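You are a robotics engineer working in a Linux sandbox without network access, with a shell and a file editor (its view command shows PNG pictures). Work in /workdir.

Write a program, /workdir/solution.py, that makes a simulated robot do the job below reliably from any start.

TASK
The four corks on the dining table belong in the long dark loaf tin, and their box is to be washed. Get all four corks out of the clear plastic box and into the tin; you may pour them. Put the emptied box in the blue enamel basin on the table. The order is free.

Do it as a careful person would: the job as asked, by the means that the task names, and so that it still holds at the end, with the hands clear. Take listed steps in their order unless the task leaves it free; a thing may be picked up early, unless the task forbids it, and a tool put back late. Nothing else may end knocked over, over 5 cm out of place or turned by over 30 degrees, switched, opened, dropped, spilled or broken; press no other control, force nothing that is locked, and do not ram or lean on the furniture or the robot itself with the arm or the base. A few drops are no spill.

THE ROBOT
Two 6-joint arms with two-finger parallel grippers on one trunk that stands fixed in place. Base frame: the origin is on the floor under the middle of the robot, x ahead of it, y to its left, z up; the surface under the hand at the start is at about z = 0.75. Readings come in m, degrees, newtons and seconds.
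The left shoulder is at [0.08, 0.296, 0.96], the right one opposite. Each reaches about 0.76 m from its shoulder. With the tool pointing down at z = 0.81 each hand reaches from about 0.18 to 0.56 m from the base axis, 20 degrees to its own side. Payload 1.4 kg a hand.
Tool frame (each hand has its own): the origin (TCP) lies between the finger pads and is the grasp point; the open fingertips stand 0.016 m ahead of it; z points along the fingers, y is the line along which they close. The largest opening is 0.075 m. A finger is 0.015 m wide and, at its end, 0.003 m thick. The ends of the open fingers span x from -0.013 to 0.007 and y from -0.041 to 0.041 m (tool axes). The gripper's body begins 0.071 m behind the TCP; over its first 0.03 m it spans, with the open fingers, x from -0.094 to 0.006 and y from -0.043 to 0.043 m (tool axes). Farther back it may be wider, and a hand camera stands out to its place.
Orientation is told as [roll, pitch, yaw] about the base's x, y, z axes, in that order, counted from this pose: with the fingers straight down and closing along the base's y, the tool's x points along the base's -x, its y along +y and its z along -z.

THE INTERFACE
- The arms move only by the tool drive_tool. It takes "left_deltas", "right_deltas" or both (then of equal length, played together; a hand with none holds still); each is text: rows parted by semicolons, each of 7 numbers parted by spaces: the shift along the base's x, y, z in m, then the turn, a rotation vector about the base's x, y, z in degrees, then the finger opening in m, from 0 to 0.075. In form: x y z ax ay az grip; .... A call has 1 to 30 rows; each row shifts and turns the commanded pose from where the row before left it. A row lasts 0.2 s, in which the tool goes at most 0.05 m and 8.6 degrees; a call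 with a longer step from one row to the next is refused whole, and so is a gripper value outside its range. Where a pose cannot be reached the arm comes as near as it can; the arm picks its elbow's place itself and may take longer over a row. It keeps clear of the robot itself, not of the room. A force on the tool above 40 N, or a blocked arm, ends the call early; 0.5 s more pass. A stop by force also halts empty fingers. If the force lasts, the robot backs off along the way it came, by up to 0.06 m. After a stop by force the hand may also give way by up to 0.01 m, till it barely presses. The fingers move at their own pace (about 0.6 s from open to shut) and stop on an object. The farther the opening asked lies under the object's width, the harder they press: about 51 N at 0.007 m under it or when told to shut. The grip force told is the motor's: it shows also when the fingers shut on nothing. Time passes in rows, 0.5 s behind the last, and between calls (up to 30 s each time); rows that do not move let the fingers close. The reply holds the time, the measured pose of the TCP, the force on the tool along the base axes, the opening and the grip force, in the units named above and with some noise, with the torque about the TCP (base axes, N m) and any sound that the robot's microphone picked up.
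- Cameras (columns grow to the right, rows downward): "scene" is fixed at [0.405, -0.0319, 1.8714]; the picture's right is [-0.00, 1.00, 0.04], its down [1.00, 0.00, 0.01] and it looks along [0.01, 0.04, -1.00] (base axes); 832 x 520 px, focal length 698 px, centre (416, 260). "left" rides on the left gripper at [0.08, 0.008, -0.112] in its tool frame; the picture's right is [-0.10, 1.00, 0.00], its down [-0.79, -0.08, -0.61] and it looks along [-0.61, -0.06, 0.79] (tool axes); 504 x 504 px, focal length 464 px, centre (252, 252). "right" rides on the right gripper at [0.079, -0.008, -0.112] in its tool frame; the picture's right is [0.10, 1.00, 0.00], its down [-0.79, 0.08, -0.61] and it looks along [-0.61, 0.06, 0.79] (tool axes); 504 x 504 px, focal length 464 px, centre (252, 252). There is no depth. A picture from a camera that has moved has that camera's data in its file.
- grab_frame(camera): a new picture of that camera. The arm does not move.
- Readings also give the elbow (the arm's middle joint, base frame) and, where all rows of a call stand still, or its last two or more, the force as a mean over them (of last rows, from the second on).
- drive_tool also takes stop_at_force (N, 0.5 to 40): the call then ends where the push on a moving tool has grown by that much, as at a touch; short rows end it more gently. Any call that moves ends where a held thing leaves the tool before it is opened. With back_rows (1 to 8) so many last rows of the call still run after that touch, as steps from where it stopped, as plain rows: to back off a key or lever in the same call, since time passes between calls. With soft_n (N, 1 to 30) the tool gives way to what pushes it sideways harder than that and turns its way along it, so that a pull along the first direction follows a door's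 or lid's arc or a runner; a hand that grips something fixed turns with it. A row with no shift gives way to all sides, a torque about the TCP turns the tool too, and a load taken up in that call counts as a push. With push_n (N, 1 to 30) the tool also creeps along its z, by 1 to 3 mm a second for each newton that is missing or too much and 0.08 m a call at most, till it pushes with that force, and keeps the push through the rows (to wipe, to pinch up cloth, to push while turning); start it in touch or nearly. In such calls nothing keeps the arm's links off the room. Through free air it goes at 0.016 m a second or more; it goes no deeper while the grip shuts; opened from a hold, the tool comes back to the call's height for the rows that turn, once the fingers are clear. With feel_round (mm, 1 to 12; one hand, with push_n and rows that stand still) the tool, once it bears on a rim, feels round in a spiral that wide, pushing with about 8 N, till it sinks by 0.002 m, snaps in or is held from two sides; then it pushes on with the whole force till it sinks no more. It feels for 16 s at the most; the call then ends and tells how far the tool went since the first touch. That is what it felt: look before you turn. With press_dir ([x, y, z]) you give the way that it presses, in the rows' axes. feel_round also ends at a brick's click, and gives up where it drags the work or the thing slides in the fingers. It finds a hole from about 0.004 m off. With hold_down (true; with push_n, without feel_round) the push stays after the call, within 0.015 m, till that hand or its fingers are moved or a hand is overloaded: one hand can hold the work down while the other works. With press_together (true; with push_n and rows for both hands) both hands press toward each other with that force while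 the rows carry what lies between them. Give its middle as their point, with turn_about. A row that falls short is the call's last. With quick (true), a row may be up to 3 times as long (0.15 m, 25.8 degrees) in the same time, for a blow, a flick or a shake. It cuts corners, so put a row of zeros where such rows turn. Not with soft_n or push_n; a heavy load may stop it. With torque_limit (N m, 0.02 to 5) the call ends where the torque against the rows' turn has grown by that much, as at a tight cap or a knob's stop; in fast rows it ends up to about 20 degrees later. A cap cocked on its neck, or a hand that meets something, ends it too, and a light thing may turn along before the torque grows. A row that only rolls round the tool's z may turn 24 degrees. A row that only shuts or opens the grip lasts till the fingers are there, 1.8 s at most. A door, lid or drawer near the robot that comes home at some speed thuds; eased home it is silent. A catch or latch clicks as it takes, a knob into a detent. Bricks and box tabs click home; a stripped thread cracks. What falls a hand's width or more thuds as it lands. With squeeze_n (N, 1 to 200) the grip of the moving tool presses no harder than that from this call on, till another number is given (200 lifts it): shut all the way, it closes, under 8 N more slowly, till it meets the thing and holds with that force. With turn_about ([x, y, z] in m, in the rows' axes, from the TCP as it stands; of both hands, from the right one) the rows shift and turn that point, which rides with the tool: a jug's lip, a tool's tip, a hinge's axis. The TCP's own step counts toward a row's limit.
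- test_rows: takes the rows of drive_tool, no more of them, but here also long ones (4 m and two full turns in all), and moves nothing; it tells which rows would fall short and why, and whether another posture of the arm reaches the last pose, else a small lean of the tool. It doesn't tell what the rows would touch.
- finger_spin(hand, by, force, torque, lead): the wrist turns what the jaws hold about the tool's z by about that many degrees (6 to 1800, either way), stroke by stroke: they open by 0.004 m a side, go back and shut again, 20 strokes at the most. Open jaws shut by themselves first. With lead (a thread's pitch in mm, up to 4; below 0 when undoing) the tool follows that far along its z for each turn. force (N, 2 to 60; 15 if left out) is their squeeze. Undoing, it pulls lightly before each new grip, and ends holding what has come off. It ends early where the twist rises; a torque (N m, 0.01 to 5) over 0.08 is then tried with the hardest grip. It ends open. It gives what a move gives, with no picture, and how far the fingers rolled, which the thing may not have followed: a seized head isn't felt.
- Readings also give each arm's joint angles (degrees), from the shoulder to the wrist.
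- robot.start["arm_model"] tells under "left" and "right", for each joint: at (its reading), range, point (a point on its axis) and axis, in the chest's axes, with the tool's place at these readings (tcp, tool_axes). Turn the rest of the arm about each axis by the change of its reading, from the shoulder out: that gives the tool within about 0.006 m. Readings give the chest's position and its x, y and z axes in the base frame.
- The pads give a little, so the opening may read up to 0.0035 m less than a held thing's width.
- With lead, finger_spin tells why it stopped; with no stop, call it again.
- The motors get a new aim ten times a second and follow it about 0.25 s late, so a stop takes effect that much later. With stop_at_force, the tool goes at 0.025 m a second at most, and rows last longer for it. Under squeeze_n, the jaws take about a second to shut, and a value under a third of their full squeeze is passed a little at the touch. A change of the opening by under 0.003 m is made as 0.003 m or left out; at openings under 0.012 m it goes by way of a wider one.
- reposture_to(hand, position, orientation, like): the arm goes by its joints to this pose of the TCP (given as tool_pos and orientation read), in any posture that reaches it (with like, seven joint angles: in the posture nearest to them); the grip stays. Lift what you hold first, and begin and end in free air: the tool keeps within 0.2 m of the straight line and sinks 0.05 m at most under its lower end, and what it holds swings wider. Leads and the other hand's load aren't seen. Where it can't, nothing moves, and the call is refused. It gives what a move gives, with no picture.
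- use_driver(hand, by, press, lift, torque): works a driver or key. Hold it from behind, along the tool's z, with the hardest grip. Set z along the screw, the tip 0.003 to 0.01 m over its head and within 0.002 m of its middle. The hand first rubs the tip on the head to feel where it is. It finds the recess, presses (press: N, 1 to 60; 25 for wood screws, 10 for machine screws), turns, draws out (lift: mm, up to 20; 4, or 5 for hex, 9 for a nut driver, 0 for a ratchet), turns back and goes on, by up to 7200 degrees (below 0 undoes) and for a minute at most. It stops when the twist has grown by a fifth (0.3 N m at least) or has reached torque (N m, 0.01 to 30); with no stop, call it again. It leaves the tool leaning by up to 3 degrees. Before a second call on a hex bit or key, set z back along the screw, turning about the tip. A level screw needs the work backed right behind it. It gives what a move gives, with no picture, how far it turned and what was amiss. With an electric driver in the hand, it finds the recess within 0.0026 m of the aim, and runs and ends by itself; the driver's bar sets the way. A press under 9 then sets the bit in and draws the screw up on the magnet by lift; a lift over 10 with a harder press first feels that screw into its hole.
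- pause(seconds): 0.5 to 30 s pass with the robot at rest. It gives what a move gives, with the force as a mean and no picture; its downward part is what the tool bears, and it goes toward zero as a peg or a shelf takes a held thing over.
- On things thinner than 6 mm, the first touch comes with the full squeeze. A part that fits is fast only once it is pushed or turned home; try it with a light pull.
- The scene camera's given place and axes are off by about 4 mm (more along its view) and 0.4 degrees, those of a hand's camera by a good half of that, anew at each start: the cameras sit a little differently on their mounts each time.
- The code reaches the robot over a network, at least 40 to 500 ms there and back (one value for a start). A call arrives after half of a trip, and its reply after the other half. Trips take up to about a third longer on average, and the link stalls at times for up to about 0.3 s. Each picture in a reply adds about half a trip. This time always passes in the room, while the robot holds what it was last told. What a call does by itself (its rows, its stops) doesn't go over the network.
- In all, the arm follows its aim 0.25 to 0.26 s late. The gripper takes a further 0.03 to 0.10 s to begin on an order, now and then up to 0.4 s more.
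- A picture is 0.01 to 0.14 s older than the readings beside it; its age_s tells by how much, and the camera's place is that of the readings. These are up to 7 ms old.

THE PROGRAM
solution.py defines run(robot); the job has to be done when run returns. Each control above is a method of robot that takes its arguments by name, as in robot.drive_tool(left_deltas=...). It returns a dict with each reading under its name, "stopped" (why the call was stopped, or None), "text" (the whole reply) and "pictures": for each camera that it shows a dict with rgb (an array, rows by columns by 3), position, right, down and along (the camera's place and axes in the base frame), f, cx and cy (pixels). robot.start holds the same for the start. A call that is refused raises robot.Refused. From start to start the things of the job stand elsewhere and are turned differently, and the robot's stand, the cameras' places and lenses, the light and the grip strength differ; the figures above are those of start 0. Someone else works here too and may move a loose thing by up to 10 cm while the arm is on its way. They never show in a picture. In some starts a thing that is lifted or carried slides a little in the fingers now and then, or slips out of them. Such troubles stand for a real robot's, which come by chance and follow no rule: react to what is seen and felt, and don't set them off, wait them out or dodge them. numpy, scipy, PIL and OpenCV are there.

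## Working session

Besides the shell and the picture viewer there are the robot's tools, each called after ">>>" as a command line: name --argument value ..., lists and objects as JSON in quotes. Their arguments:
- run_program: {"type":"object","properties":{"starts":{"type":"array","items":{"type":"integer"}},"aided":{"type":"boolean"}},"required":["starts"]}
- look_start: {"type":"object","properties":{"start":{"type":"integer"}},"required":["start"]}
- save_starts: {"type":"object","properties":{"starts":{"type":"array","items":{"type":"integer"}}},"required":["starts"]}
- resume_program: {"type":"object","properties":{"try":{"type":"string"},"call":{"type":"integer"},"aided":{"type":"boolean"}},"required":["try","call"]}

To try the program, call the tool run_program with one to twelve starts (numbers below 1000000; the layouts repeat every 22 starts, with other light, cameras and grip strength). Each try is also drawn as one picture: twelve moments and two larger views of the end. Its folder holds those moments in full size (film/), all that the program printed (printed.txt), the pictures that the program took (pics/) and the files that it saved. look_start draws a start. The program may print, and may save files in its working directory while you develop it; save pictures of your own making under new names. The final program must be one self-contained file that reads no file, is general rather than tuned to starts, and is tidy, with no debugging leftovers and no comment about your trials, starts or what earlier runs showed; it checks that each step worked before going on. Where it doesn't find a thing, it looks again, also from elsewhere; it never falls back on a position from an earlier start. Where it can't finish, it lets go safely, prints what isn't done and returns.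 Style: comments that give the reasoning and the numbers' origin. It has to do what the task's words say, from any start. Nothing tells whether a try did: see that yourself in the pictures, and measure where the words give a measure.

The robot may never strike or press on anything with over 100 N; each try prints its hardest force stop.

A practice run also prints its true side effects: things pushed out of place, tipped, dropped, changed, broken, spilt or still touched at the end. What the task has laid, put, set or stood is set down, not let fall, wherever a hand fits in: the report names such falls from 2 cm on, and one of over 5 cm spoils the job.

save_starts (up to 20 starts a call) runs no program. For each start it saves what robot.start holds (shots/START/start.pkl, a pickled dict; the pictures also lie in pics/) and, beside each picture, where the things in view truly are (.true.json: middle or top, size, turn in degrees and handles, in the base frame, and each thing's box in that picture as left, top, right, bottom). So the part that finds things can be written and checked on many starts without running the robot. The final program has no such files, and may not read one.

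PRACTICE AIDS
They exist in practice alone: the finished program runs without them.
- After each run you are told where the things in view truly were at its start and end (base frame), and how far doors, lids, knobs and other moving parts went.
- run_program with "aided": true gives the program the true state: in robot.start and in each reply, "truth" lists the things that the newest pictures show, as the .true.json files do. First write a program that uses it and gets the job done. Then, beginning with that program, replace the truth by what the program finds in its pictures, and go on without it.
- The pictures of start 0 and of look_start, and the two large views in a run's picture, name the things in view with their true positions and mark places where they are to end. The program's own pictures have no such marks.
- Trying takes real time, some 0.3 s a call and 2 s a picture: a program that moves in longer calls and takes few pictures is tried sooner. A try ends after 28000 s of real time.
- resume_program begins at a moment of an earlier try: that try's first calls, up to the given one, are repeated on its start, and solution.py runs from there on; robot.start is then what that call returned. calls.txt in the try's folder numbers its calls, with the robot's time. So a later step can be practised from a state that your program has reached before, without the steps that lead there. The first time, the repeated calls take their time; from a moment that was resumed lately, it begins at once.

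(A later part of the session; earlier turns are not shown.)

View /tmp/m0.jpg

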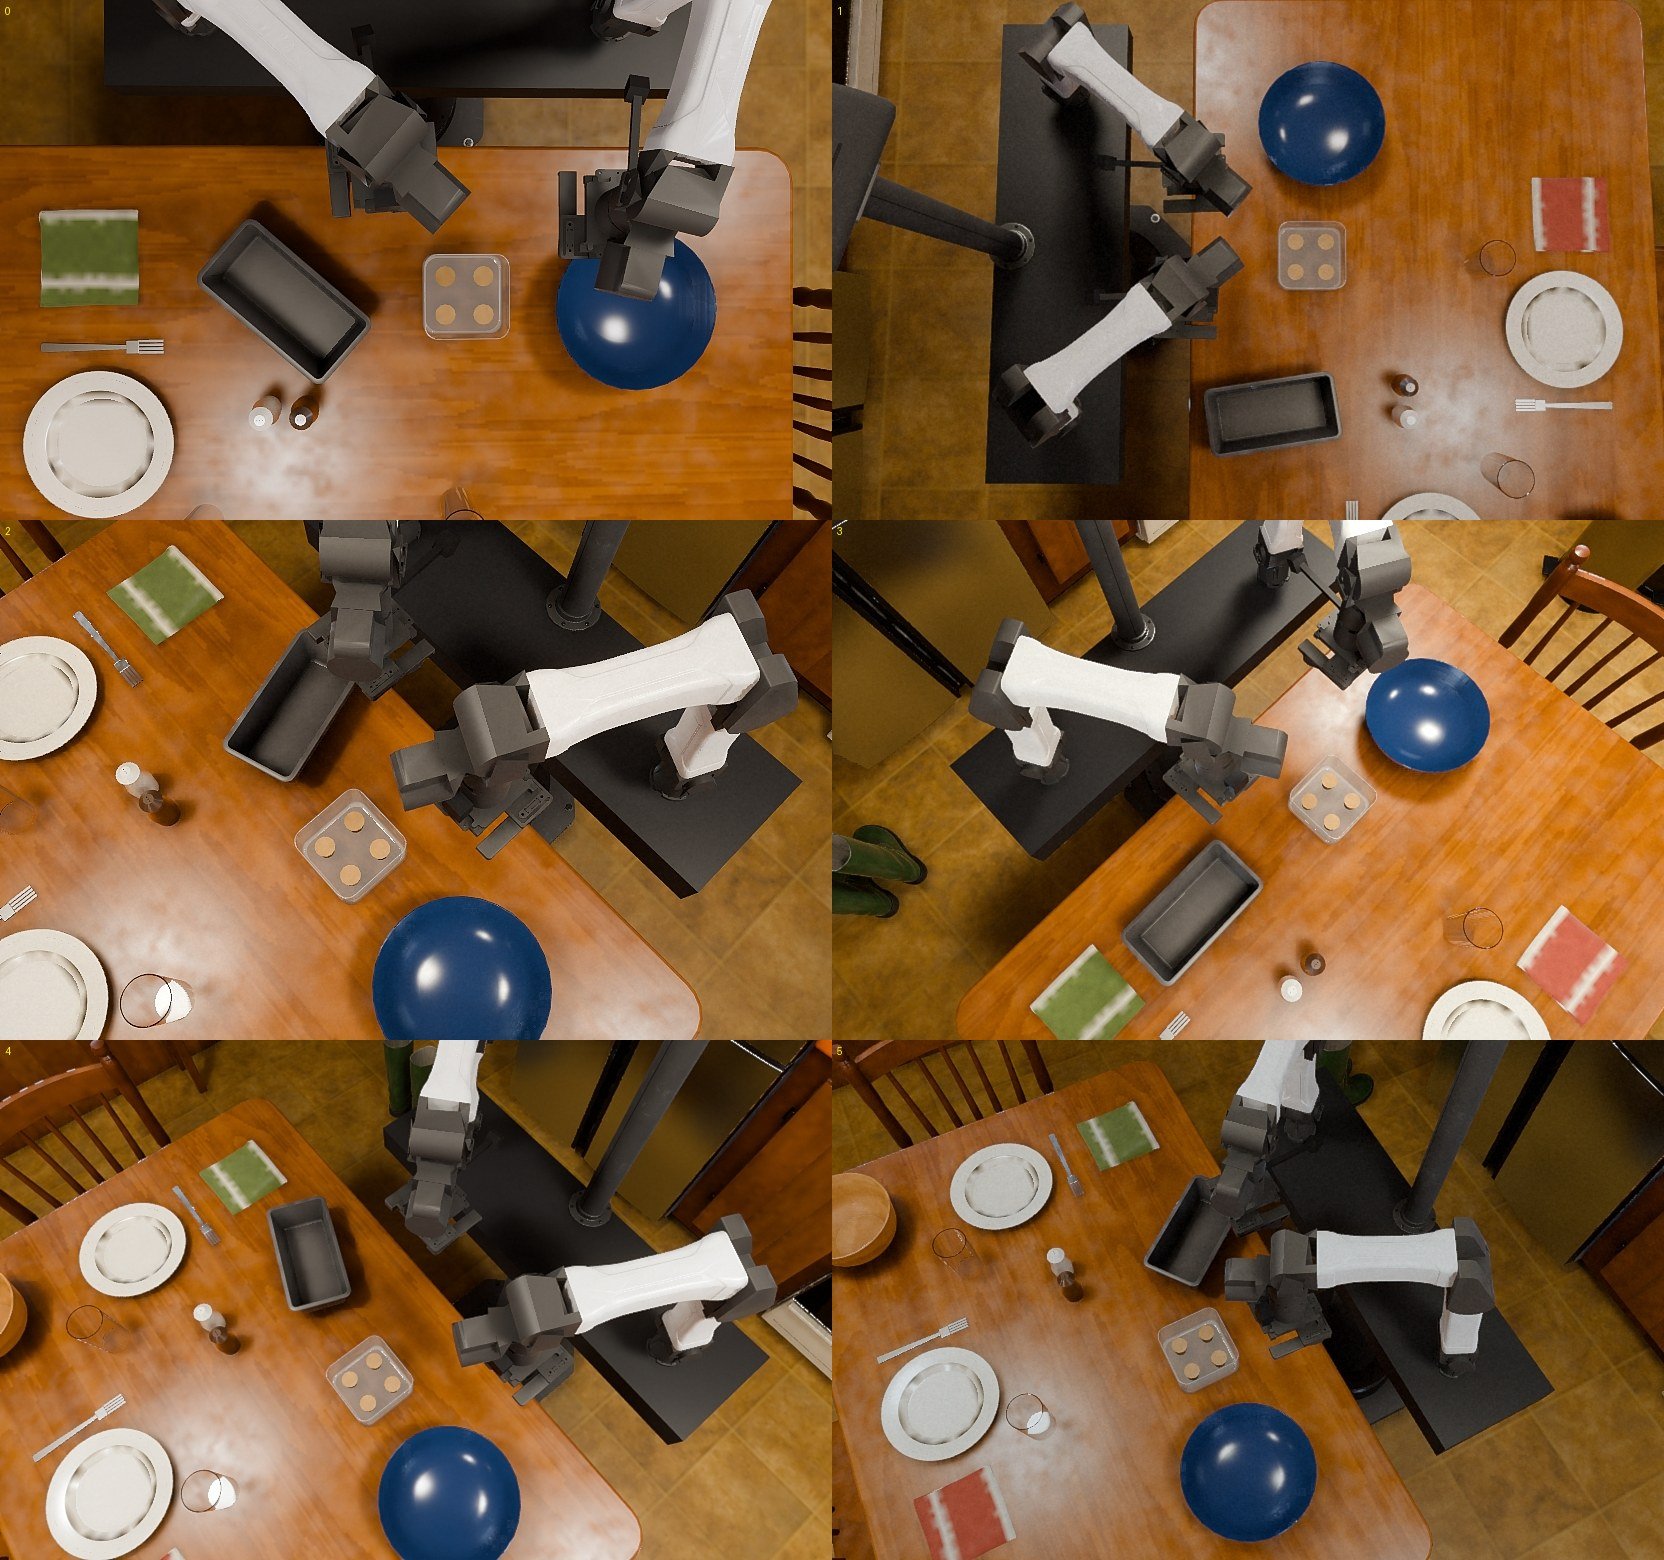

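View /tmp/m1.jpg

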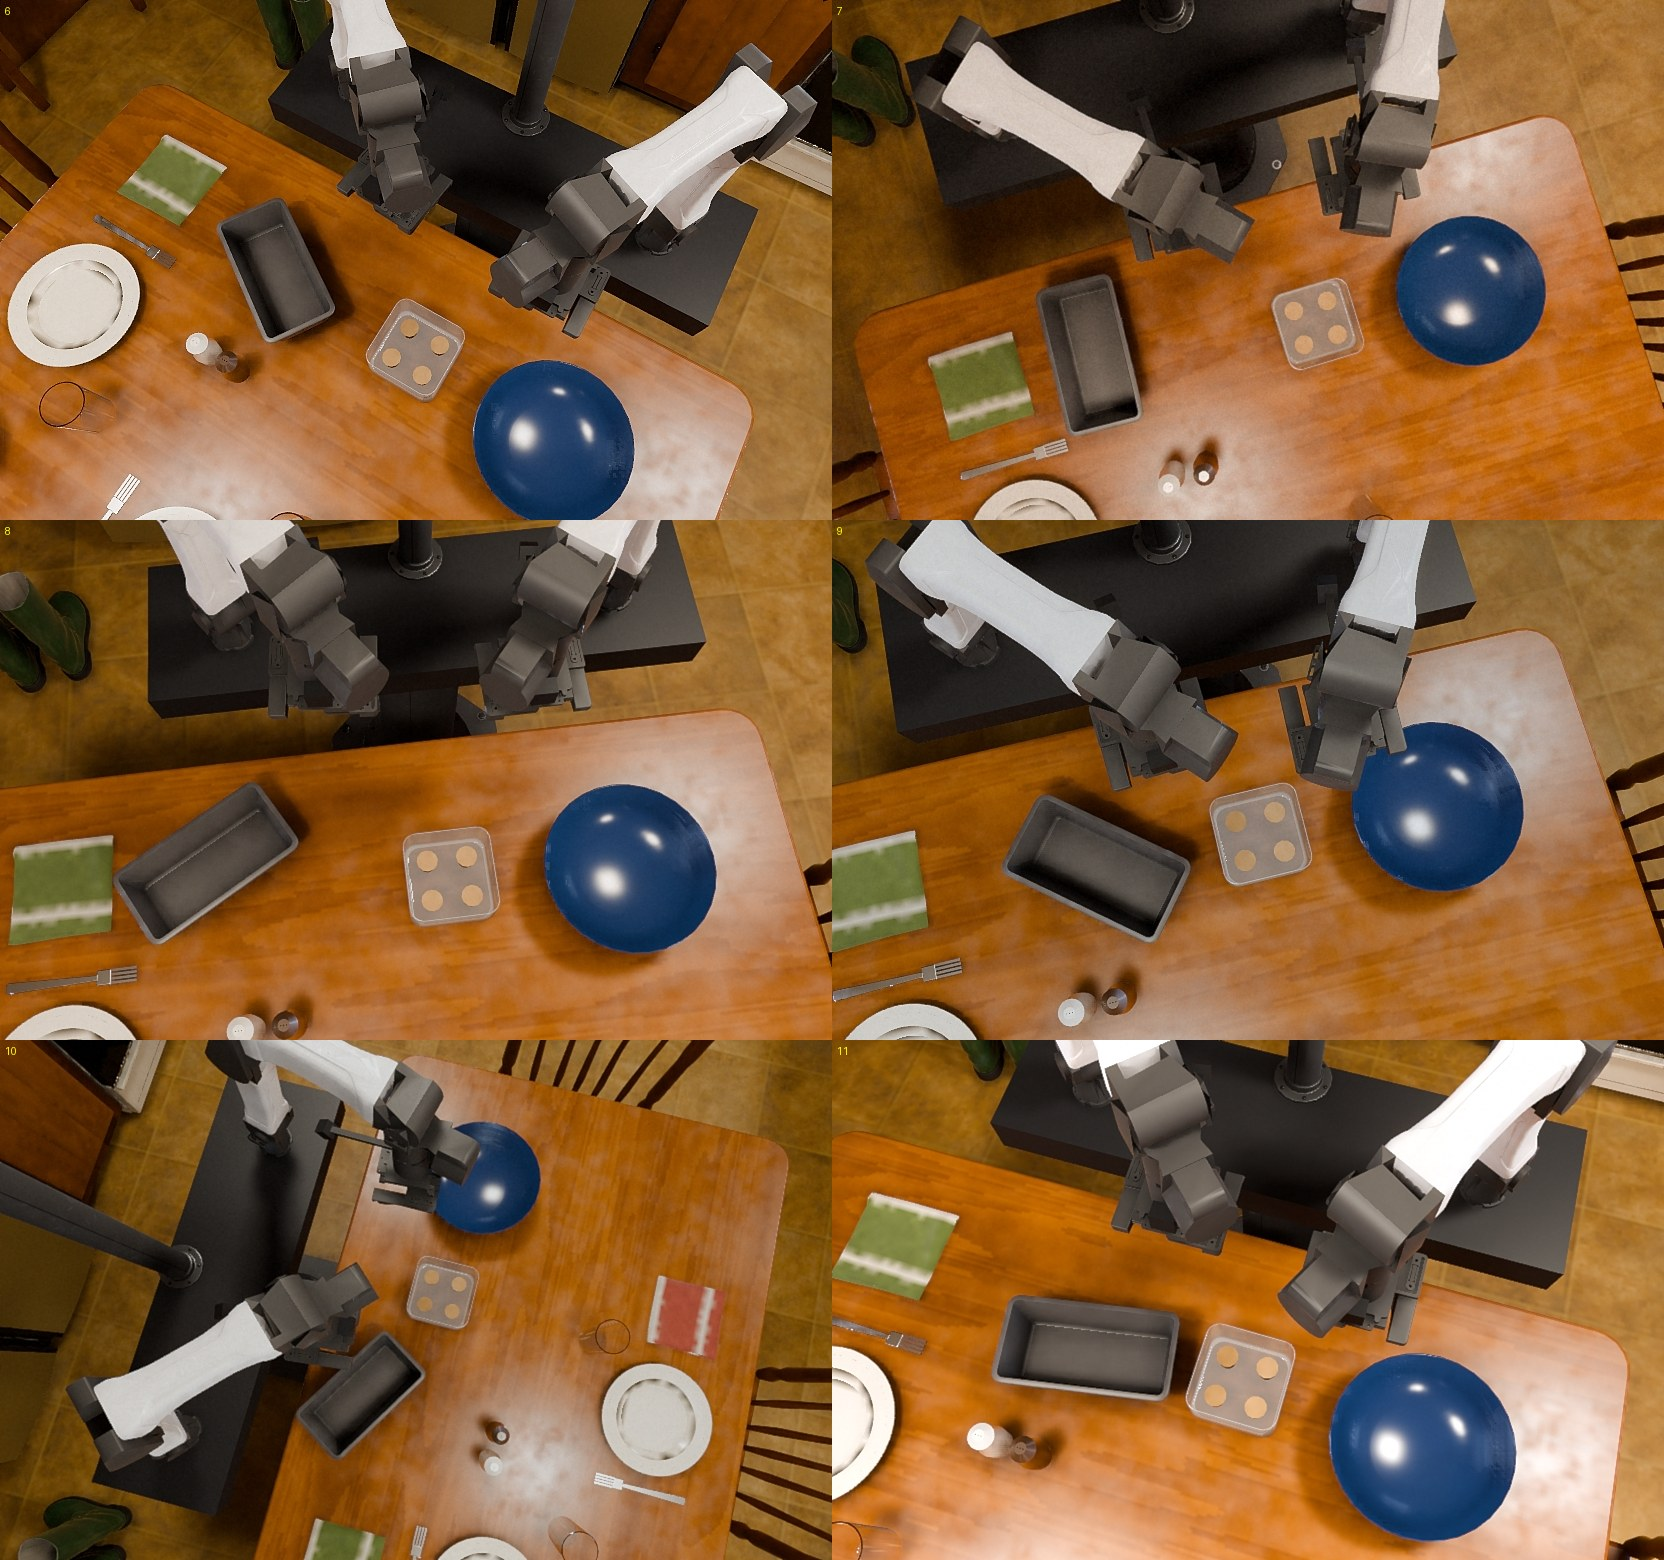

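```bash
cd /workdir; mkdir -p dev; cat > dev/base.py <<'E'
import numpy as np, pickle
from scipy.spatial.transform import Rotation as Rot
R0=np.diag([-1.,1,-1])
def ori(rpy): return Rot.from_euler('xyz',rpy,degrees=True).as_matrix()@R0
def rz(a): return Rot.from_euler('z',a,degrees=True).as_matrix()
def ry(a): return Rot.from_euler('y',a,degrees=True).as_matrix()
def rx(a): return Rot.from_euler('x',a,degrees=True).as_matrix()
LOG=[]
class H:
    def __init__(s,robot,side):
        s.r=robot;s.side=side;s.last=robot.start
        s.p=np.array(robot.start[side+'_tool_pos']);s.R=ori(robot.start[side+'_orientation']);s.g=0.075
    def go(s,p=None,R=None,g=None,step=0.03,still=1,**kw):
        p=s.p if p is None else np.array(p,float);R=s.R if R is None else R;g=s.g if g is None else g
        d=p-s.p;w=Rot.from_matrix(R@s.R.T).as_rotvec(degrees=True)
        n=int(max(1,np.ceil(np.linalg.norm(d)/step),np.ceil(np.linalg.norm(w)/7)))
        rows=[list(d/n)+list(w/n)+[g]]*n+[[0]*6+[g]]*still
        while rows:
            t=';'.join(' '.join('%.5f'%v for v in r) for r in rows[:30]);rows=rows[30:]
            o=s.r.drive_tool(**{s.side+'_deltas':t},**kw)
        s.p,s.R,s.g,s.last=p,R,g,o
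        m=np.array(o[s.side+'_tool_pos']);Rm=ori(o[s.side+'_orientation'])
        print(s.side,'t',o['time'],'cmd',p.round(4),'err',((m-p)*1000).round(1),Rot.from_matrix(Rm@R.T).as_rotvec(degrees=True).round(1),'F',o[s.side+'_contact_force'],'w',o[s.side+'_grip_width'],o[s.side+'_grasp_force'],o[s.side+'_joint angles'],o['stopped'],list(o.get('pictures',{})))
        return o
def snap(robot,cam,tag=''):
    o=robot.grab_frame(camera=cam);o['tag']=tag;LOG.append(o);return o
def dump(): pickle.dump(LOG,open('log.pkl','wb'))
E
cat dev/base.py > solution.py; cat >> solution.py <<'E'
def run(robot):
    L=H(robot,'left');Rr=H(robot,'right')
    print(robot.start.get('truth'))
    o=L.go([0.36,0.22,1.0],rz(-90)@ry(-45)@R0)
    print(o['text'])
    o=Rr.go([0.36,-0.02,1.0],R0)
    for yaw,g in [(0,0.075),(0,0.04),(45,0.04),(90,0.04),(90,0.075),(90,0.0)]:
        Rr.go(R=rz(yaw)@R0,g=g,still=3)
        o=snap(robot,'left',(yaw,g))
    print(o['text'])
    snap(robot,'right');snap(robot,'scene')
    print(robot.test_rows(right_deltas='0.19 0.14 -0.23 0 0 -90 0.04'))
    dump()
E
```

```text
(no output)
```

>>> run_program --starts '[0]' --aided true

```text
start 0: the program ran to its end; ended at 17 s after 17 calls; force stops 0; side effects: none; picture: runs/003_start0/film.png
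truly, at the start (base frame, m): cork middle [0.5, 0.06, 0.768], turned 90.0 degrees; loaf tin middle [0.476, -0.185, 0.785], turned 49.0 degrees; cork middle [0.5, 0.12, 0.768], turned 90.0 degrees; cork middle [0.44, 0.06, 0.768], turned 90.0 degrees; cork middle [0.44, 0.12, 0.768], turned 90.0 degrees; food box middle [0.47, 0.09, 0.785], turned 90.0 degrees; enamel basin middle [0.49, 0.35, 0.786], turned 90.0 degrees
truly, at the end (base frame, m): cork middle [0.5, 0.06, 0.768], turned 90.0 degrees; loaf tin middle [0.476, -0.185, 0.785], turned 49.0 degrees; cork middle [0.5, 0.12, 0.768], turned 90.0 degrees; cork middle [0.44, 0.06, 0.768], turned 90.0 degrees; cork middle [0.44, 0.12, 0.768], turned 90.0 degrees; food box middle [0.47, 0.09, 0.785], turned 90.0 degrees; enamel basin middle [0.49, 0.35, 0.786], turned 90.0 degrees; pepper shaker middle [0.65, -0.16, 0.792], turned 90.0 degrees; salt shaker middle [0.65, -0.22, 0.792], turned 90.0 degrees
.1 [42.7, 27.0, 0.0, 64.6, 87.8, 90.0, 42.7] None []
right t 9.6 cmd [ 0.36 -0.02  1.  ] err [-59.4 -18.7   5.4] [  0.8  -0.4 -23. ] F [-2.9, -2.7, -1.9] w 0.04 0.1 [44.6, 28.3, 0.0, 63.1, 87.7, 89.9, 22.6] None []
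right t 12.4 cmd [ 0.36 -0.02  1.  ] err [-58.3 -18.5   4.3] [  0.8   0.  -23.1] F [0.2, -0.7, -0.8] w 0.04 0.1 [49.2, 29.1, 0.0, 62.3, 87.9, 89.6, -17.7] None []
right t 14.1 cmd [ 0.36 -0.02  1.  ] err [-59.  -18.    2.7] [  0.8   0.  -23. ] F [1.9, 1.4, 2.5] w 0.075 0.1 [49.3, 29.0, 0.0, 62.6, 87.6, 89.6, -17.7] None []
right t 16.0 cmd [ 0.36 -0.02  1.  ] err [-59.  -18.1   2.7] [  0.8   0.  -22.9] F [-0.7, -1.8, -0.9] w 0.0 35.7 [49.3, 29.1, 0.0, 62.6, 87.7, 89.6, -17.8] None []
taken
{'stopped': None, 'text': 'right hand would fall short: row 1 (row 1: joint 4 at its end (1 is at the shoulder); short by 0.171 m and 46.0 degrees; no clear posture reaches the last pose from here; it does with the tool turned by [28.0, -11.0, 0.0] degrees about the base axes)', 'right hand would fall short': 'row 1 (row 1: joint 4 at its end (1 is at the shoulder); short by 0.171 m and 46.0 degrees; no clear posture reaches the last pose from here; it does with the tool turned by [28.0, -11.0, 0.0] degrees about the base axes)', 'truth': [{'name': 'cork', 'centre': [0.5, 0.06, 0.768], 'size': [0.032, 0.032, 0.028], 'yaw': 90.0, 'tilt': 0, 'foot_top_z': [0.754, 0.782]}, {'name': 'loaf tin', 'centre': [0.476, -0.185, 0.785], 'size': [0.25, 0.13, 0.07], 'yaw': 49.0, 'tilt': 0, 'foot_top_z': [0.75, 0.82]}, {'name': 'cork', 'centre': [0.5, 0.12, 0.768], 'size': [0.032, 0.032, 0.028], 'yaw': 90.0, 'tilt': 0, 'foot_top_z': [0.754, 0.782]}, {'name': 'cork', 'centre': [0.44, 0.06, 0.768], 'size': [0.032, 0.032, 0.028], 'yaw': 90.0, 'tilt': 0, 'foot_top_z': [0.754, 0.782]}, {'name': 'cork', 'centre': [0.44, 0.12, 0.768], 'size': [0.032, 0.032, 0.028], 'yaw': 90.0, 'tilt': 0, 'foot_top_z': [0.754, 0.782]}, {'name': 'food box', 'centre': [0.47, 0.09, 0.785], 'size': [0.13, 0.13, 0.07], 'yaw': 90.0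, 'tilt': 0, 'foot_top_z': [0.75, 0.82]}, {'name': 'enamel basin', 'centre': [0.49, 0.35, 0.786], 'size': [0.25, 0.244, 0.071], 'yaw': 90.0, 'tilt': 0, 'foot_top_z': [0.75, 0.821]}, {'name': 'pepper shaker', 'centre': [0.65, -0.16, 0.792], 'size': [0.044, 0.044, 0.085], 'yaw': 90.0, 'tilt': 0, 'foot_top_z': [0.75, 0.835]}, {'name': 'salt shaker', 'centre': [0.65, -0.22, 0.792], 'size': [0.044, 0.044, 0.085], 'yaw': 90.0, 'tilt': 0, 'foot_top_z': [0.75, 0.835]}], 'pictures': {}}
```

```bash
cd /workdir; ls -R runs/003_start0; cat runs/003_start0/printed.txt | cut -c1-400; cat runs/003_start0/calls.txt | cut -c1-200
```

```text
runs/003_start0:
calls.txt
film
film.png
log.pkl
pics
printed.txt
solution.py

runs/003_start0/film:
00_0s.png
01_0s.png
02_6s.png
03_6s.png
04_6s.png
05_12s.png
06_12s.png
07_16s.png
08_16s.png
09_16s.png
10_17s.png
11_17s.png

runs/003_start0/pics:
000_left.json
000_left.png
000_right.json
000_right.png
000_scene.json
000_scene.png
005_left.json
005_left.png
007_left.json
007_left.png
009_left.json
009_left.png
012_left.json
012_left.png
014_left.json
014_left.png
016_left.json
016_left.png
017_right.json
017_right.png
018_scene.json
018_scene.png
[{'name': 'cork', 'centre': [0.5, 0.06, 0.768], 'size': [0.032, 0.032, 0.028], 'yaw': 90.0, 'tilt': 0, 'foot_top_z': [0.754, 0.782]}, {'name': 'loaf tin', 'centre': [0.476, -0.185, 0.785], 'size': [0.25, 0.13, 0.07], 'yaw': 49.0, 'tilt': 0, 'foot_top_z': [0.75, 0.82]}, {'name': 'cork', 'centre': [0.5, 0.12, 0.768], 'size': [0.032, 0.032, 0.028], 'yaw': 90.0, 'tilt': 0, 'foot_top_z': [0.754, 0.782]
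left t 3.8 cmd [0.36 0.22 1.  ] err [-0.9  0.9  0. ] [0.4 0.1 0.3] F [-3.9, -0.6, -1.9] w 0.075 0.0 [-1.2, 6.1, 0.0, 97.5, 77.4, 45.4, -91.3] None []
time: 3.8
left_tool_pos: [0.3591, 0.2209, 1.0]
left_orientation: [-0.2, -44.6, -89.6]
left_contact_force: [-3.9, -0.6, -1.9]
left_moment: [0.08, -0.01, 0.05]
left_grip_width: 0.075
left_grasp_force: 0.0
left_joint angles: [-1.2, 6.1, 0.0, 97.5, 77.4, 45.4, -91.3]
left_elbow: [0.108, 0.3011, 1.2231]
right_tool_pos: [0.269, -0.0454, 1.0119]
right_orientation: [0.2, -0.1, 0.2]
right_contact_force: [-0.6, -0.9, 0.0]
right_moment: [-0.01, 0.01, 0.05]
right_grip_width: 0.075
right_grasp_force: 0.0
right_joint angles: [45.2, 20.0, 0.0, 73.7, 86.2, 89.9, 45.0]
right_elbow: [0.1379, -0.2219, 1.208]
left joints allow a turn about the tool's z of: [20.0, -220.0]
chest position: [-0.0, 0.0, 0.96]
chest axes: [[1.0, 0.0, 0.0], [0.0, 1.0, 0.0], [0.0, 0.0, 1.0]]
right t 4.8 cmd [ 0.36 -0.02  1.  ] err [-58.3 -16.6   7.4] [ 0.5 -0.6  0. ] F [-5.9, -3.7, -3.5] w 0.075 0.0 [42.7, 26.6, 0.0, 65.2, 87.4, 90.0, 42.7] None []
right t 6.2 cmd [ 0.36 -0.02  1.  ] err [-58.3 -16.6   7.5] [ 0.6 -0.6 -0.1] F [-4.7, -3.3, -3.3] w 0.075 0.1 [42.7, 26.6, 0.0, 65.2, 87.4, 90.0, 42.7] None []
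right t 8.1 cmd [ 0.36 -0.02  1.  ] err [-57.8 -16.1   7.7] [ 0.4 -0.5 -0.1] F [-0.6, 0.1, 0.5] w 0.04 0.1 [42.7, 27.0, 0.0, 64.6, 87.8, 90.0, 42.7] None []
right t 9.6 cmd [ 0.36 -0.02  1.  ] err [-59.4 -18.7   5.4] [  0.8  -0.4 -23. ] F [-2.9, -2.7, -1.9] w 0.04 0.1 [44.6, 28.3, 0.0, 63.1, 87.7, 89.9, 22.6] None []
right t 12.4 cmd [ 0.36 -0.02  1.  ] err [-58.3 -18.5   4.3] [  0.8   0.  -23.1] F [0.2, -0.7, -0.8] w 0.04 0.1 [49.2, 29.1, 0.0, 62.3, 87.9, 89.6, -17.7] None []
right t 14.1 cmd [ 0.36 -0.02  1.  ] err [-59.  -18.    2.7] [  0.8   0.  -23. ] F [1.9, 1.4, 2.5] w 0.075 0.1 [49.3, 29.0, 0.0, 62.6, 87.6, 89.6, -17.7] None []
right t 16.0 cmd [ 0.36 -0.02  1.  ] err [-59.  -18.1   2.7] [  0.8   0.  -22.9] F [-0.7, -1.8, -0.9] w 0.0 35.7 [49.3, 29.1, 0.0, 62.6, 87.7, 89.6, -17.8] None []
taken
{'stopped': None, 'text': 'right hand would fall short: row 1 (row 1: joint 4 at its end (1 is at the shoulder); short by 0.171 m and 46.0 degrees; no clear posture reaches the last pose from here; it does with the tool turned by [28.0, -11.0, 0.0] degrees about the base axes)', 'right hand would fall short': 'row 1 (row 1: joint 4 at its end (1 is at the shoulder); short by 0.171 m and 46.0 degre
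1 3.8 s drive_tool
2 4.8 s drive_tool
3 6.2 s drive_tool
4 6.3 s grab_frame
5 8.1 s drive_tool
6 8.2 s grab_frame
7 9.6 s drive_tool
8 9.7 s grab_frame
9 12.4 s drive_tool
10 12.5 s grab_frame
11 14.1 s drive_tool
12 14.2 s grab_frame
13 16.0 s drive_tool
14 16.1 s grab_frame
15 16.2 s grab_frame
16 16.3 s grab_frame
17 16.5 s test_rows
```

View /workdir/runs/003_start0/film.png

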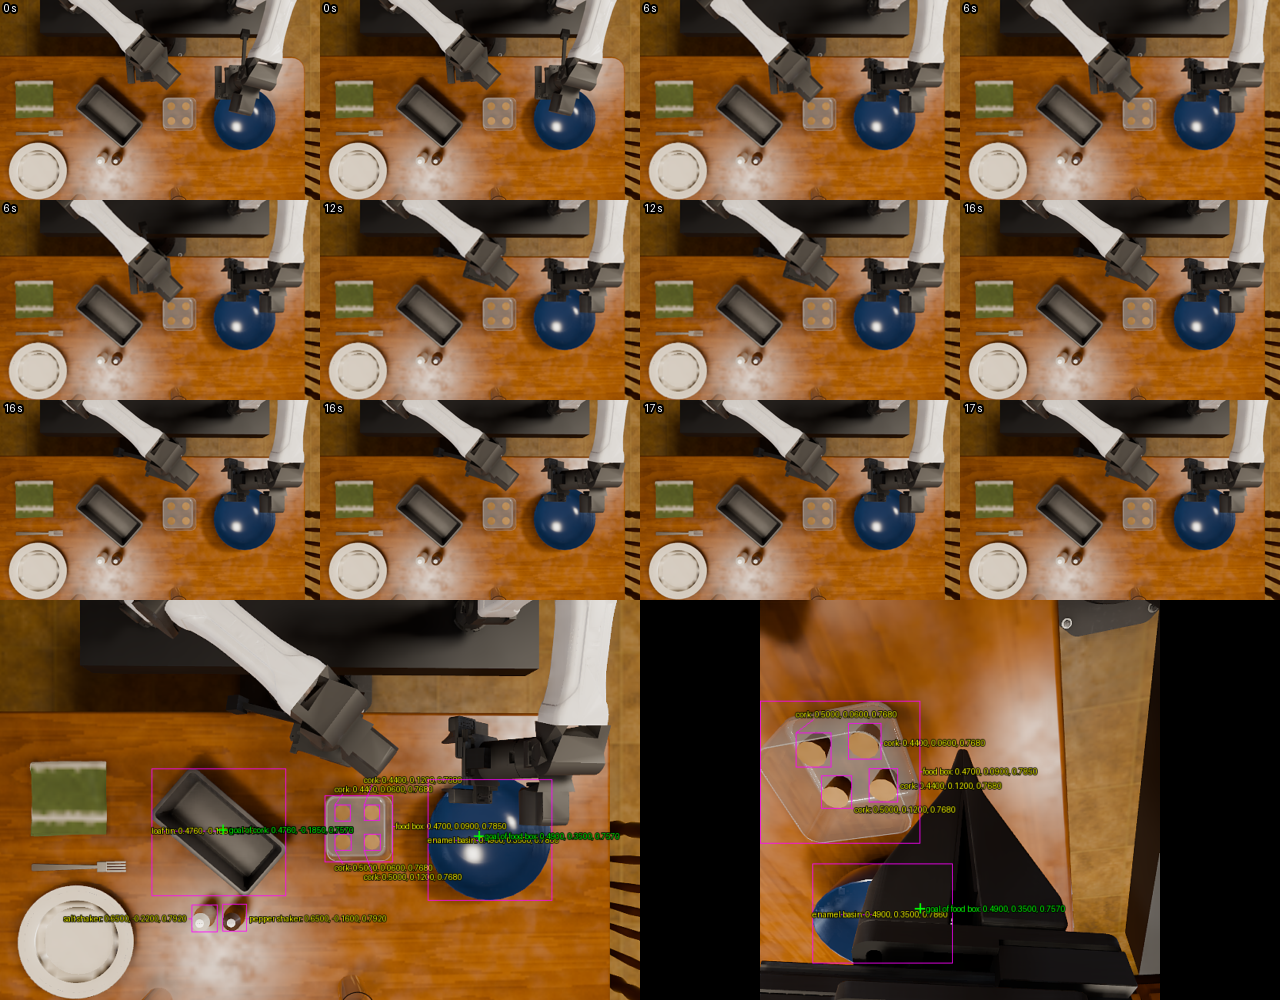

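```bash
cd /workdir; cat > dev/mont.py <<'E'
import sys,cv2,numpy as np
def mont(ims,cols,out,scale=1,gamma=1,labels=None):
    h=max(i.shape[0] for i in ims);w=max(i.shape[1] for i in ims)
    rows=(len(ims)+cols-1)//cols
    M=np.zeros((rows*h,cols*w,3),np.uint8)
    for k,i in enumerate(ims):
        i=(255*(i/255.)**gamma).astype(np.uint8).copy()
        if labels: cv2.putText(i,str(labels[k]),(4,16),0,0.55,(0,255,255),1,cv2.LINE_AA)
        M[k//cols*h:k//cols*h+i.shape[0],k%cols*w:k%cols*w+i.shape[1]]=i
    if scale!=1: M=cv2.resize(M,None,fx=scale,fy=scale,interpolation=cv2.INTER_AREA if scale<1 else cv2.INTER_CUBIC)
    cv2.imwrite(out,M,[cv2.IMWRITE_JPEG_QUALITY,90])
if __name__=='__main__':
    cols,scale,gamma=int(sys.argv[1]),float(sys.argv[2]),float(sys.argv[3])
    mont([cv2.imread(f) for f in sys.argv[4:]],cols,'/tmp/m.jpg',scale,gamma,[f.split('/')[-1] for f in sys.argv[4:]])
E
python3 dev/mont.py 3 1 0.6 runs/003_start0/pics/0{05,07,09,12,14,16}_left.png
```

```text
(no output)
```

View /tmp/m.jpg

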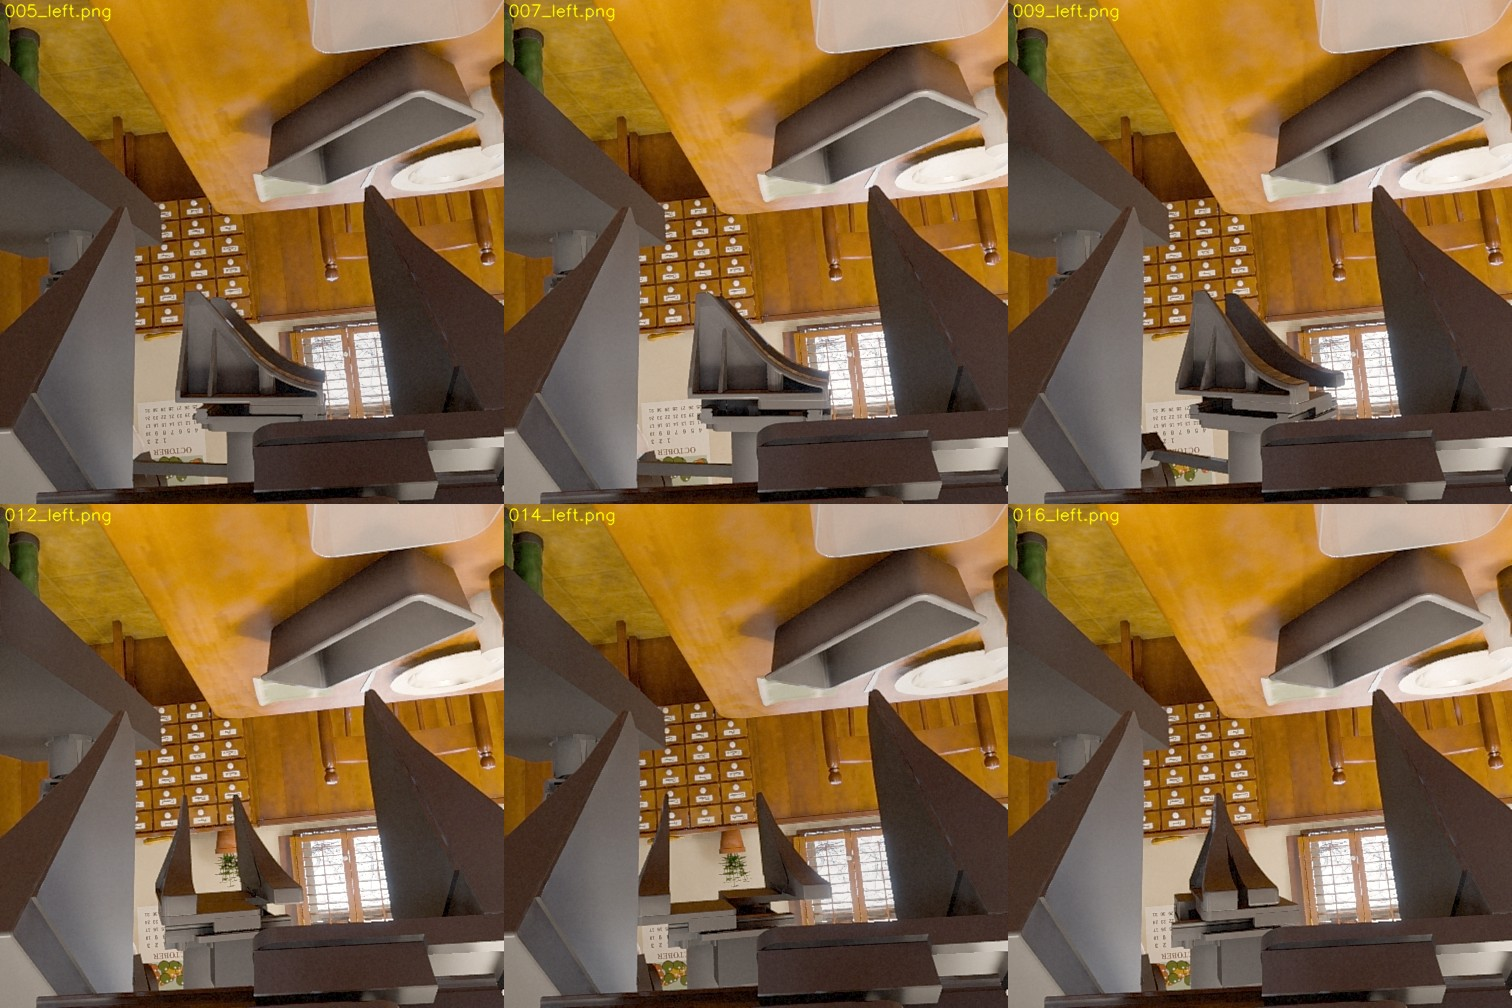

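```bash
cd /workdir; cat > dev/fin.py <<'E'
import pickle,sys,cv2,numpy as np
sys.path.insert(0,'dev')
from base import *
from mont import mont
L=pickle.load(open('runs/003_start0/log.pkl','rb'))
print(L[0].keys())
def proj(pic,P):
    d=P-pic['position'];z=d@pic['along']
    return np.stack([pic['cx']+pic['f']*(d@pic['right'])/z,pic['cy']+pic['f']*(d@pic['down'])/z],-1)
ims=[]
for k,plane,off in[(1,'y',0.022),(4,'x',-0.0)]:
    o=L[k];pic=o['pictures']['left']
    p=np.array(o['right_tool_pos']);R=ori(o['right_orientation'])
    a,b=np.meshgrid(np.arange(-0.12,0.12,0.0003),np.arange(-0.15,0.04,0.0003))
    T=np.stack([a,0*a+off,b],-1) if plane=='y' else np.stack([0*a+off,a,b],-1)
    uv=proj(pic,T@R.T+p).astype(np.float32)
    im=cv2.remap(pic['rgb'][...,::-1],uv[...,0],uv[...,1],cv2.INTER_CUBIC)
    im=(255*(im/255.)**0.6).astype(np.uint8)
    for v in np.arange(-0.12,0.12,0.02):
        x=int((v+0.12)/0.0003);cv2.line(im,(x,0),(x,999),(0,255,0),1);cv2.putText(im,'%.0f'%(v*1000),(x+2,12),0,0.4,(0,0,255))
    for v in np.arange(-0.14,0.04,0.02):
        x=int((v+0.15)/0.0003);cv2.line(im,(0,x),(999,x),(0,255,0),1);cv2.putText(im,'%.0f'%(v*1000),(2,x-2),0,0.4,(0,0,255))
    ims.append(im)
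mont(ims,2,'/tmp/m.jpg')
E
python3 dev/fin.py
```

```text
dict_keys(['stopped', 'text', 'taken', 'truth', 'pictures', 'tag'])Traceback (most recent call last):
  File "/workdir/dev/fin.py", line 13, in <module>
    p=np.array(o['right_tool_pos']);R=ori(o['right_orientation'])
               ~^^^^^^^^^^^^^^^^^^
KeyError: 'right_tool_pos'
```

View /tmp/m.jpg

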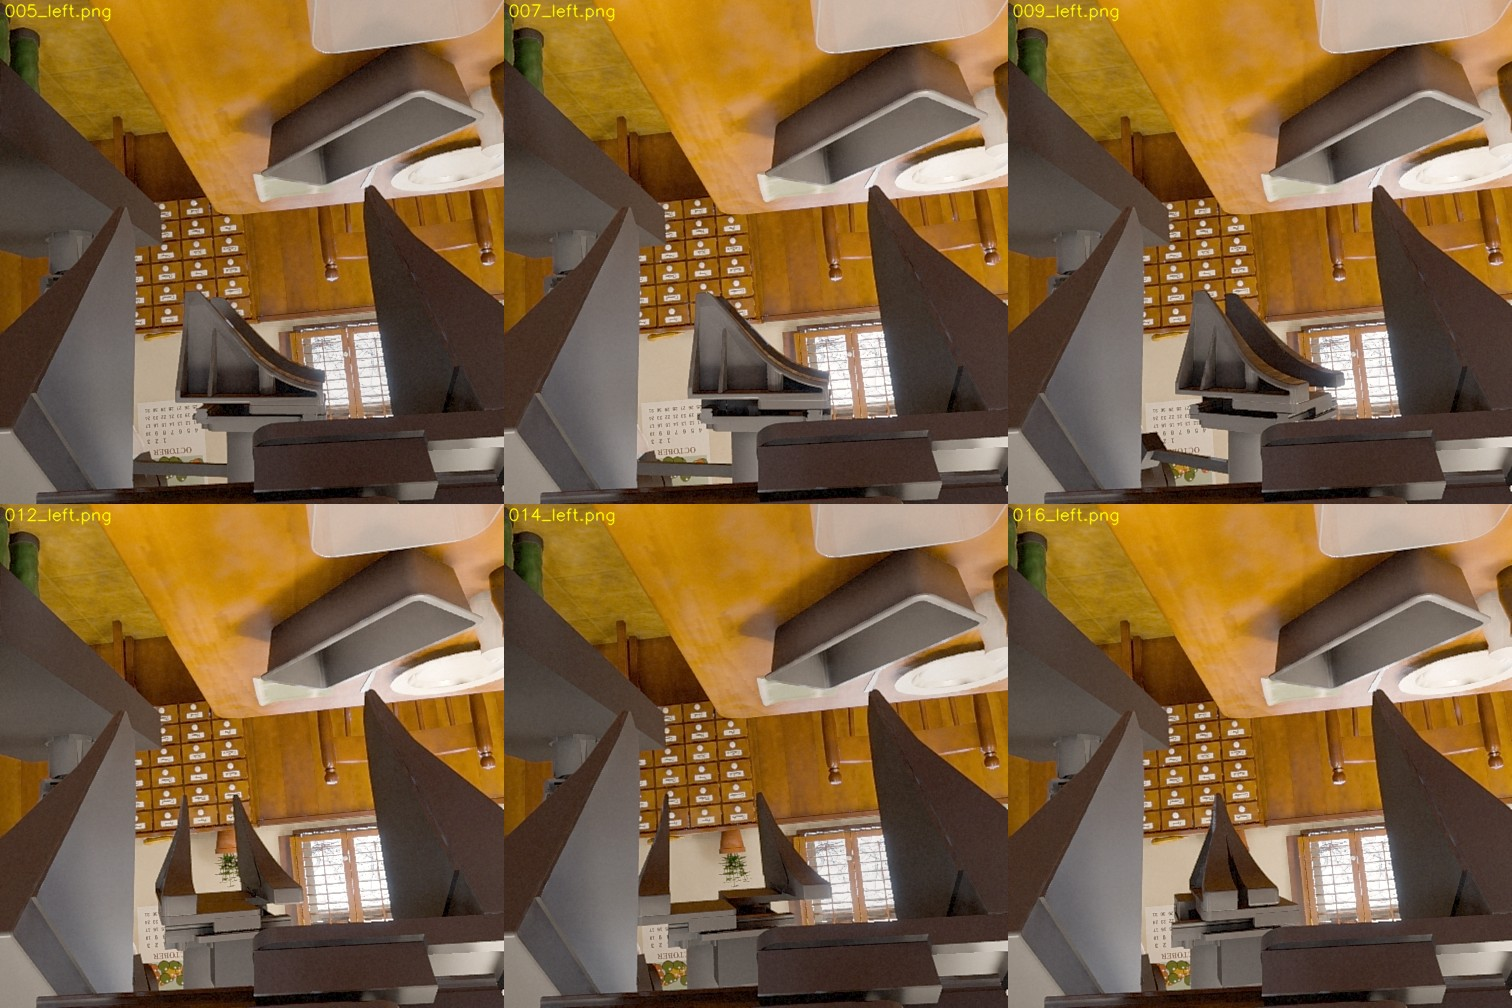

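```bash
cd /workdir; cat >> dev/base.py <<'E'
class Kin:
    def __init__(s,start,side):
        m=start['arm_model'][side];k=[0,1,3,4,5,6]
        s.at=np.array(m['at'])[k];s.rng=np.array(m['range'])[k]
        s.pt=np.array(m['point'])[k]+np.array(start['chest position']);s.ax=np.array(m['axis'])[k]
        s.ax/=np.linalg.norm(s.ax,axis=1)[:,None]
        s.tcp=np.array(m['tcp'])+np.array(start['chest position']);s.R=np.array(m['tool_axes']).T
    def fk(s,q):
        R=np.eye(3);t=np.zeros(3);A=[];P=[]
        for i in range(6):
            a=R@s.ax[i];p=R@s.pt[i]+t;A.append(a);P.append(p)
            Q=Rot.from_rotvec(a*np.radians(q[i]-s.at[i])).as_matrix()
            R=Q@R;t=Q@(t-p)+p
        return R@s.tcp+t,R@s.R,np.array(A),np.array(P)
    def ik(s,p,R,q=None):
        q=np.array(s.at if q is None else q,float)
        for it in range(40):
            x,Q,A,P=s.fk(q)
            e=np.r_[p-x,0.2*Rot.from_matrix(R@Q.T).as_rotvec()]
            if np.linalg.norm(e)<2e-4: break
            J=np.r_[np.cross(A,x-P).T,0.2*A.T]
            dq=np.degrees(J.T@np.linalg.solve(J@J.T+1e-5*np.eye(6),e))
            q=q+dq*min(1,20/np.abs(dq).max())
        m=np.minimum(q-s.rng[:,0],s.rng[:,1]-q)
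        return q,np.linalg.norm(e),m
def pose(yaw,tilt=0,side=0): return rz(yaw)@ry(-tilt)@rx(side)@R0
E
cat > dev/t.py <<'E'
import sys;sys.path.insert(0,'dev')
from base import *
np.set_printoptions(suppress=True,precision=1,linewidth=150)
s=pickle.load(open('shots/0/start.pkl','rb'))
K=Kin(s,'right')
print(K.fk([49.3, 29.1, 62.6, 87.7, 89.6, -17.8])[0]*1000)
for z in (0.77,0.82,0.87,0.92,1.0):
  out=[]
  for tilt in (0,10,15,20,25,30,40,50):
    best=None;q=None
    for r in np.arange(0.25,0.8,0.005):
        q,e,m=K.ik(np.array([0.06+r,-0.3,z]),pose(0,tilt),q)
        if e<1e-3 and m.min()>2: best=(r,q)
    out.append('%d:%.3f(%d,%d)'%(tilt,best[0],best[1][2],best[1][3]))
  print(z,out)
E
python3 dev/t.py
```

```text
[ 301.2  -38.3 1002.5]
0.77 ['0:0.490(15,80)', '10:0.530(23,67)', '15:0.550(26,60)', '20:0.575(13,61)', '25:0.595(21,52)', '30:0.615(23,45)', '40:0.655(23,33)', '50:0.690(24,20)']
0.82 ['0:0.480(25,81)', '10:0.525(16,76)', '15:0.545(19,70)', '20:0.565(24,62)', '25:0.590(10,63)', '30:0.610(18,53)', '40:0.650(24,39)', '50:0.690(15,30)']
0.87 ['0:0.465(29,85)', '10:0.510(21,79)', '15:0.530(25,72)', '20:0.555(13,73)', '25:0.575(23,62)', '30:0.600(11,63)', '40:0.640(24,44)', '50:0.680(25,31)']
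0.92 ['0:0.435(41,85)', '10:0.490(24,83)', '15:0.515(15,83)', '20:0.535(22,74)', '25:0.560(15,72)', '30:0.580(23,62)', '40:0.625(24,50)', '50:0.670(18,40)']
1.0 ['0:0.335(69,85)', '10:0.425(45,84)', '15:0.460(35,84)', '20:0.490(26,82)', '25:0.515(24,78)', '30:0.540(23,72)', '40:0.590(21,61)', '50:0.640(11,53)']
```

```bash
cd /workdir; python3 - <<'E'
s=open('dev/base.py').read()
s=s.replace("        s.p,s.R,s.g,s.last=p,R,g,o\n","        s.p,s.R,s.g,s.last=p,R,g,o;LAST[0]=o\n").replace("LOG=[]","LOG=[];LAST=[None]")
s=s.replace("o['tag']=tag;","o['tag']=tag;o['read']=LAST[0] or robot.start;")
s=s.replace("o['stopped'],list(o.get('pictures',{})))","o['stopped'],[l for l in o['text'].split('\\n') if not l.startswith(('left_','right_','chest','time','left j','right j'))])")
open('dev/base.py','w').write(s)
E
cat dev/base.py > solution.py; cat >> solution.py <<'E'
def run(robot):
    L=H(robot,'left');Rr=H(robot,'right')
    o=L.go([0.33,0.16,0.97],pose(-90,52))
    o=Rr.go([0.33,-0.04,0.88],pose(0))
    for yaw,g in [(0,0.045),(90,0.045),(90,0.075),(90,0.0),(135,0.045)]:
        Rr.go(R=pose(yaw),g=g,still=3)
        snap(robot,'left',(yaw,g)); snap(robot,'right',(yaw,g))
    L.go([0.30,0.45,1.0],pose(0,10))
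    for p,R in [([0.40,0.03,0.88],pose(45,5)),([0.47,0.09,0.86],pose(45,25)),([0.44,0.06,0.84],pose(45,15)),([0.47,0.03,0.85],pose(0,20)),([0.46,-0.18,0.87],pose(49,10))]:
        Rr.go(p,R,0.075,still=3);snap(robot,'right')
    snap(robot,'scene')
    Rr.go([0.3,-0.3,0.95],pose(0,10))
    for p,R in [([0.47,0.35,0.87],pose(0,10)),([0.47,0.155,0.86],pose(0,10))]:
        L.go(p,R,0.075,still=3);snap(robot,'left')
    dump()
E
```

```text
(no output)
```

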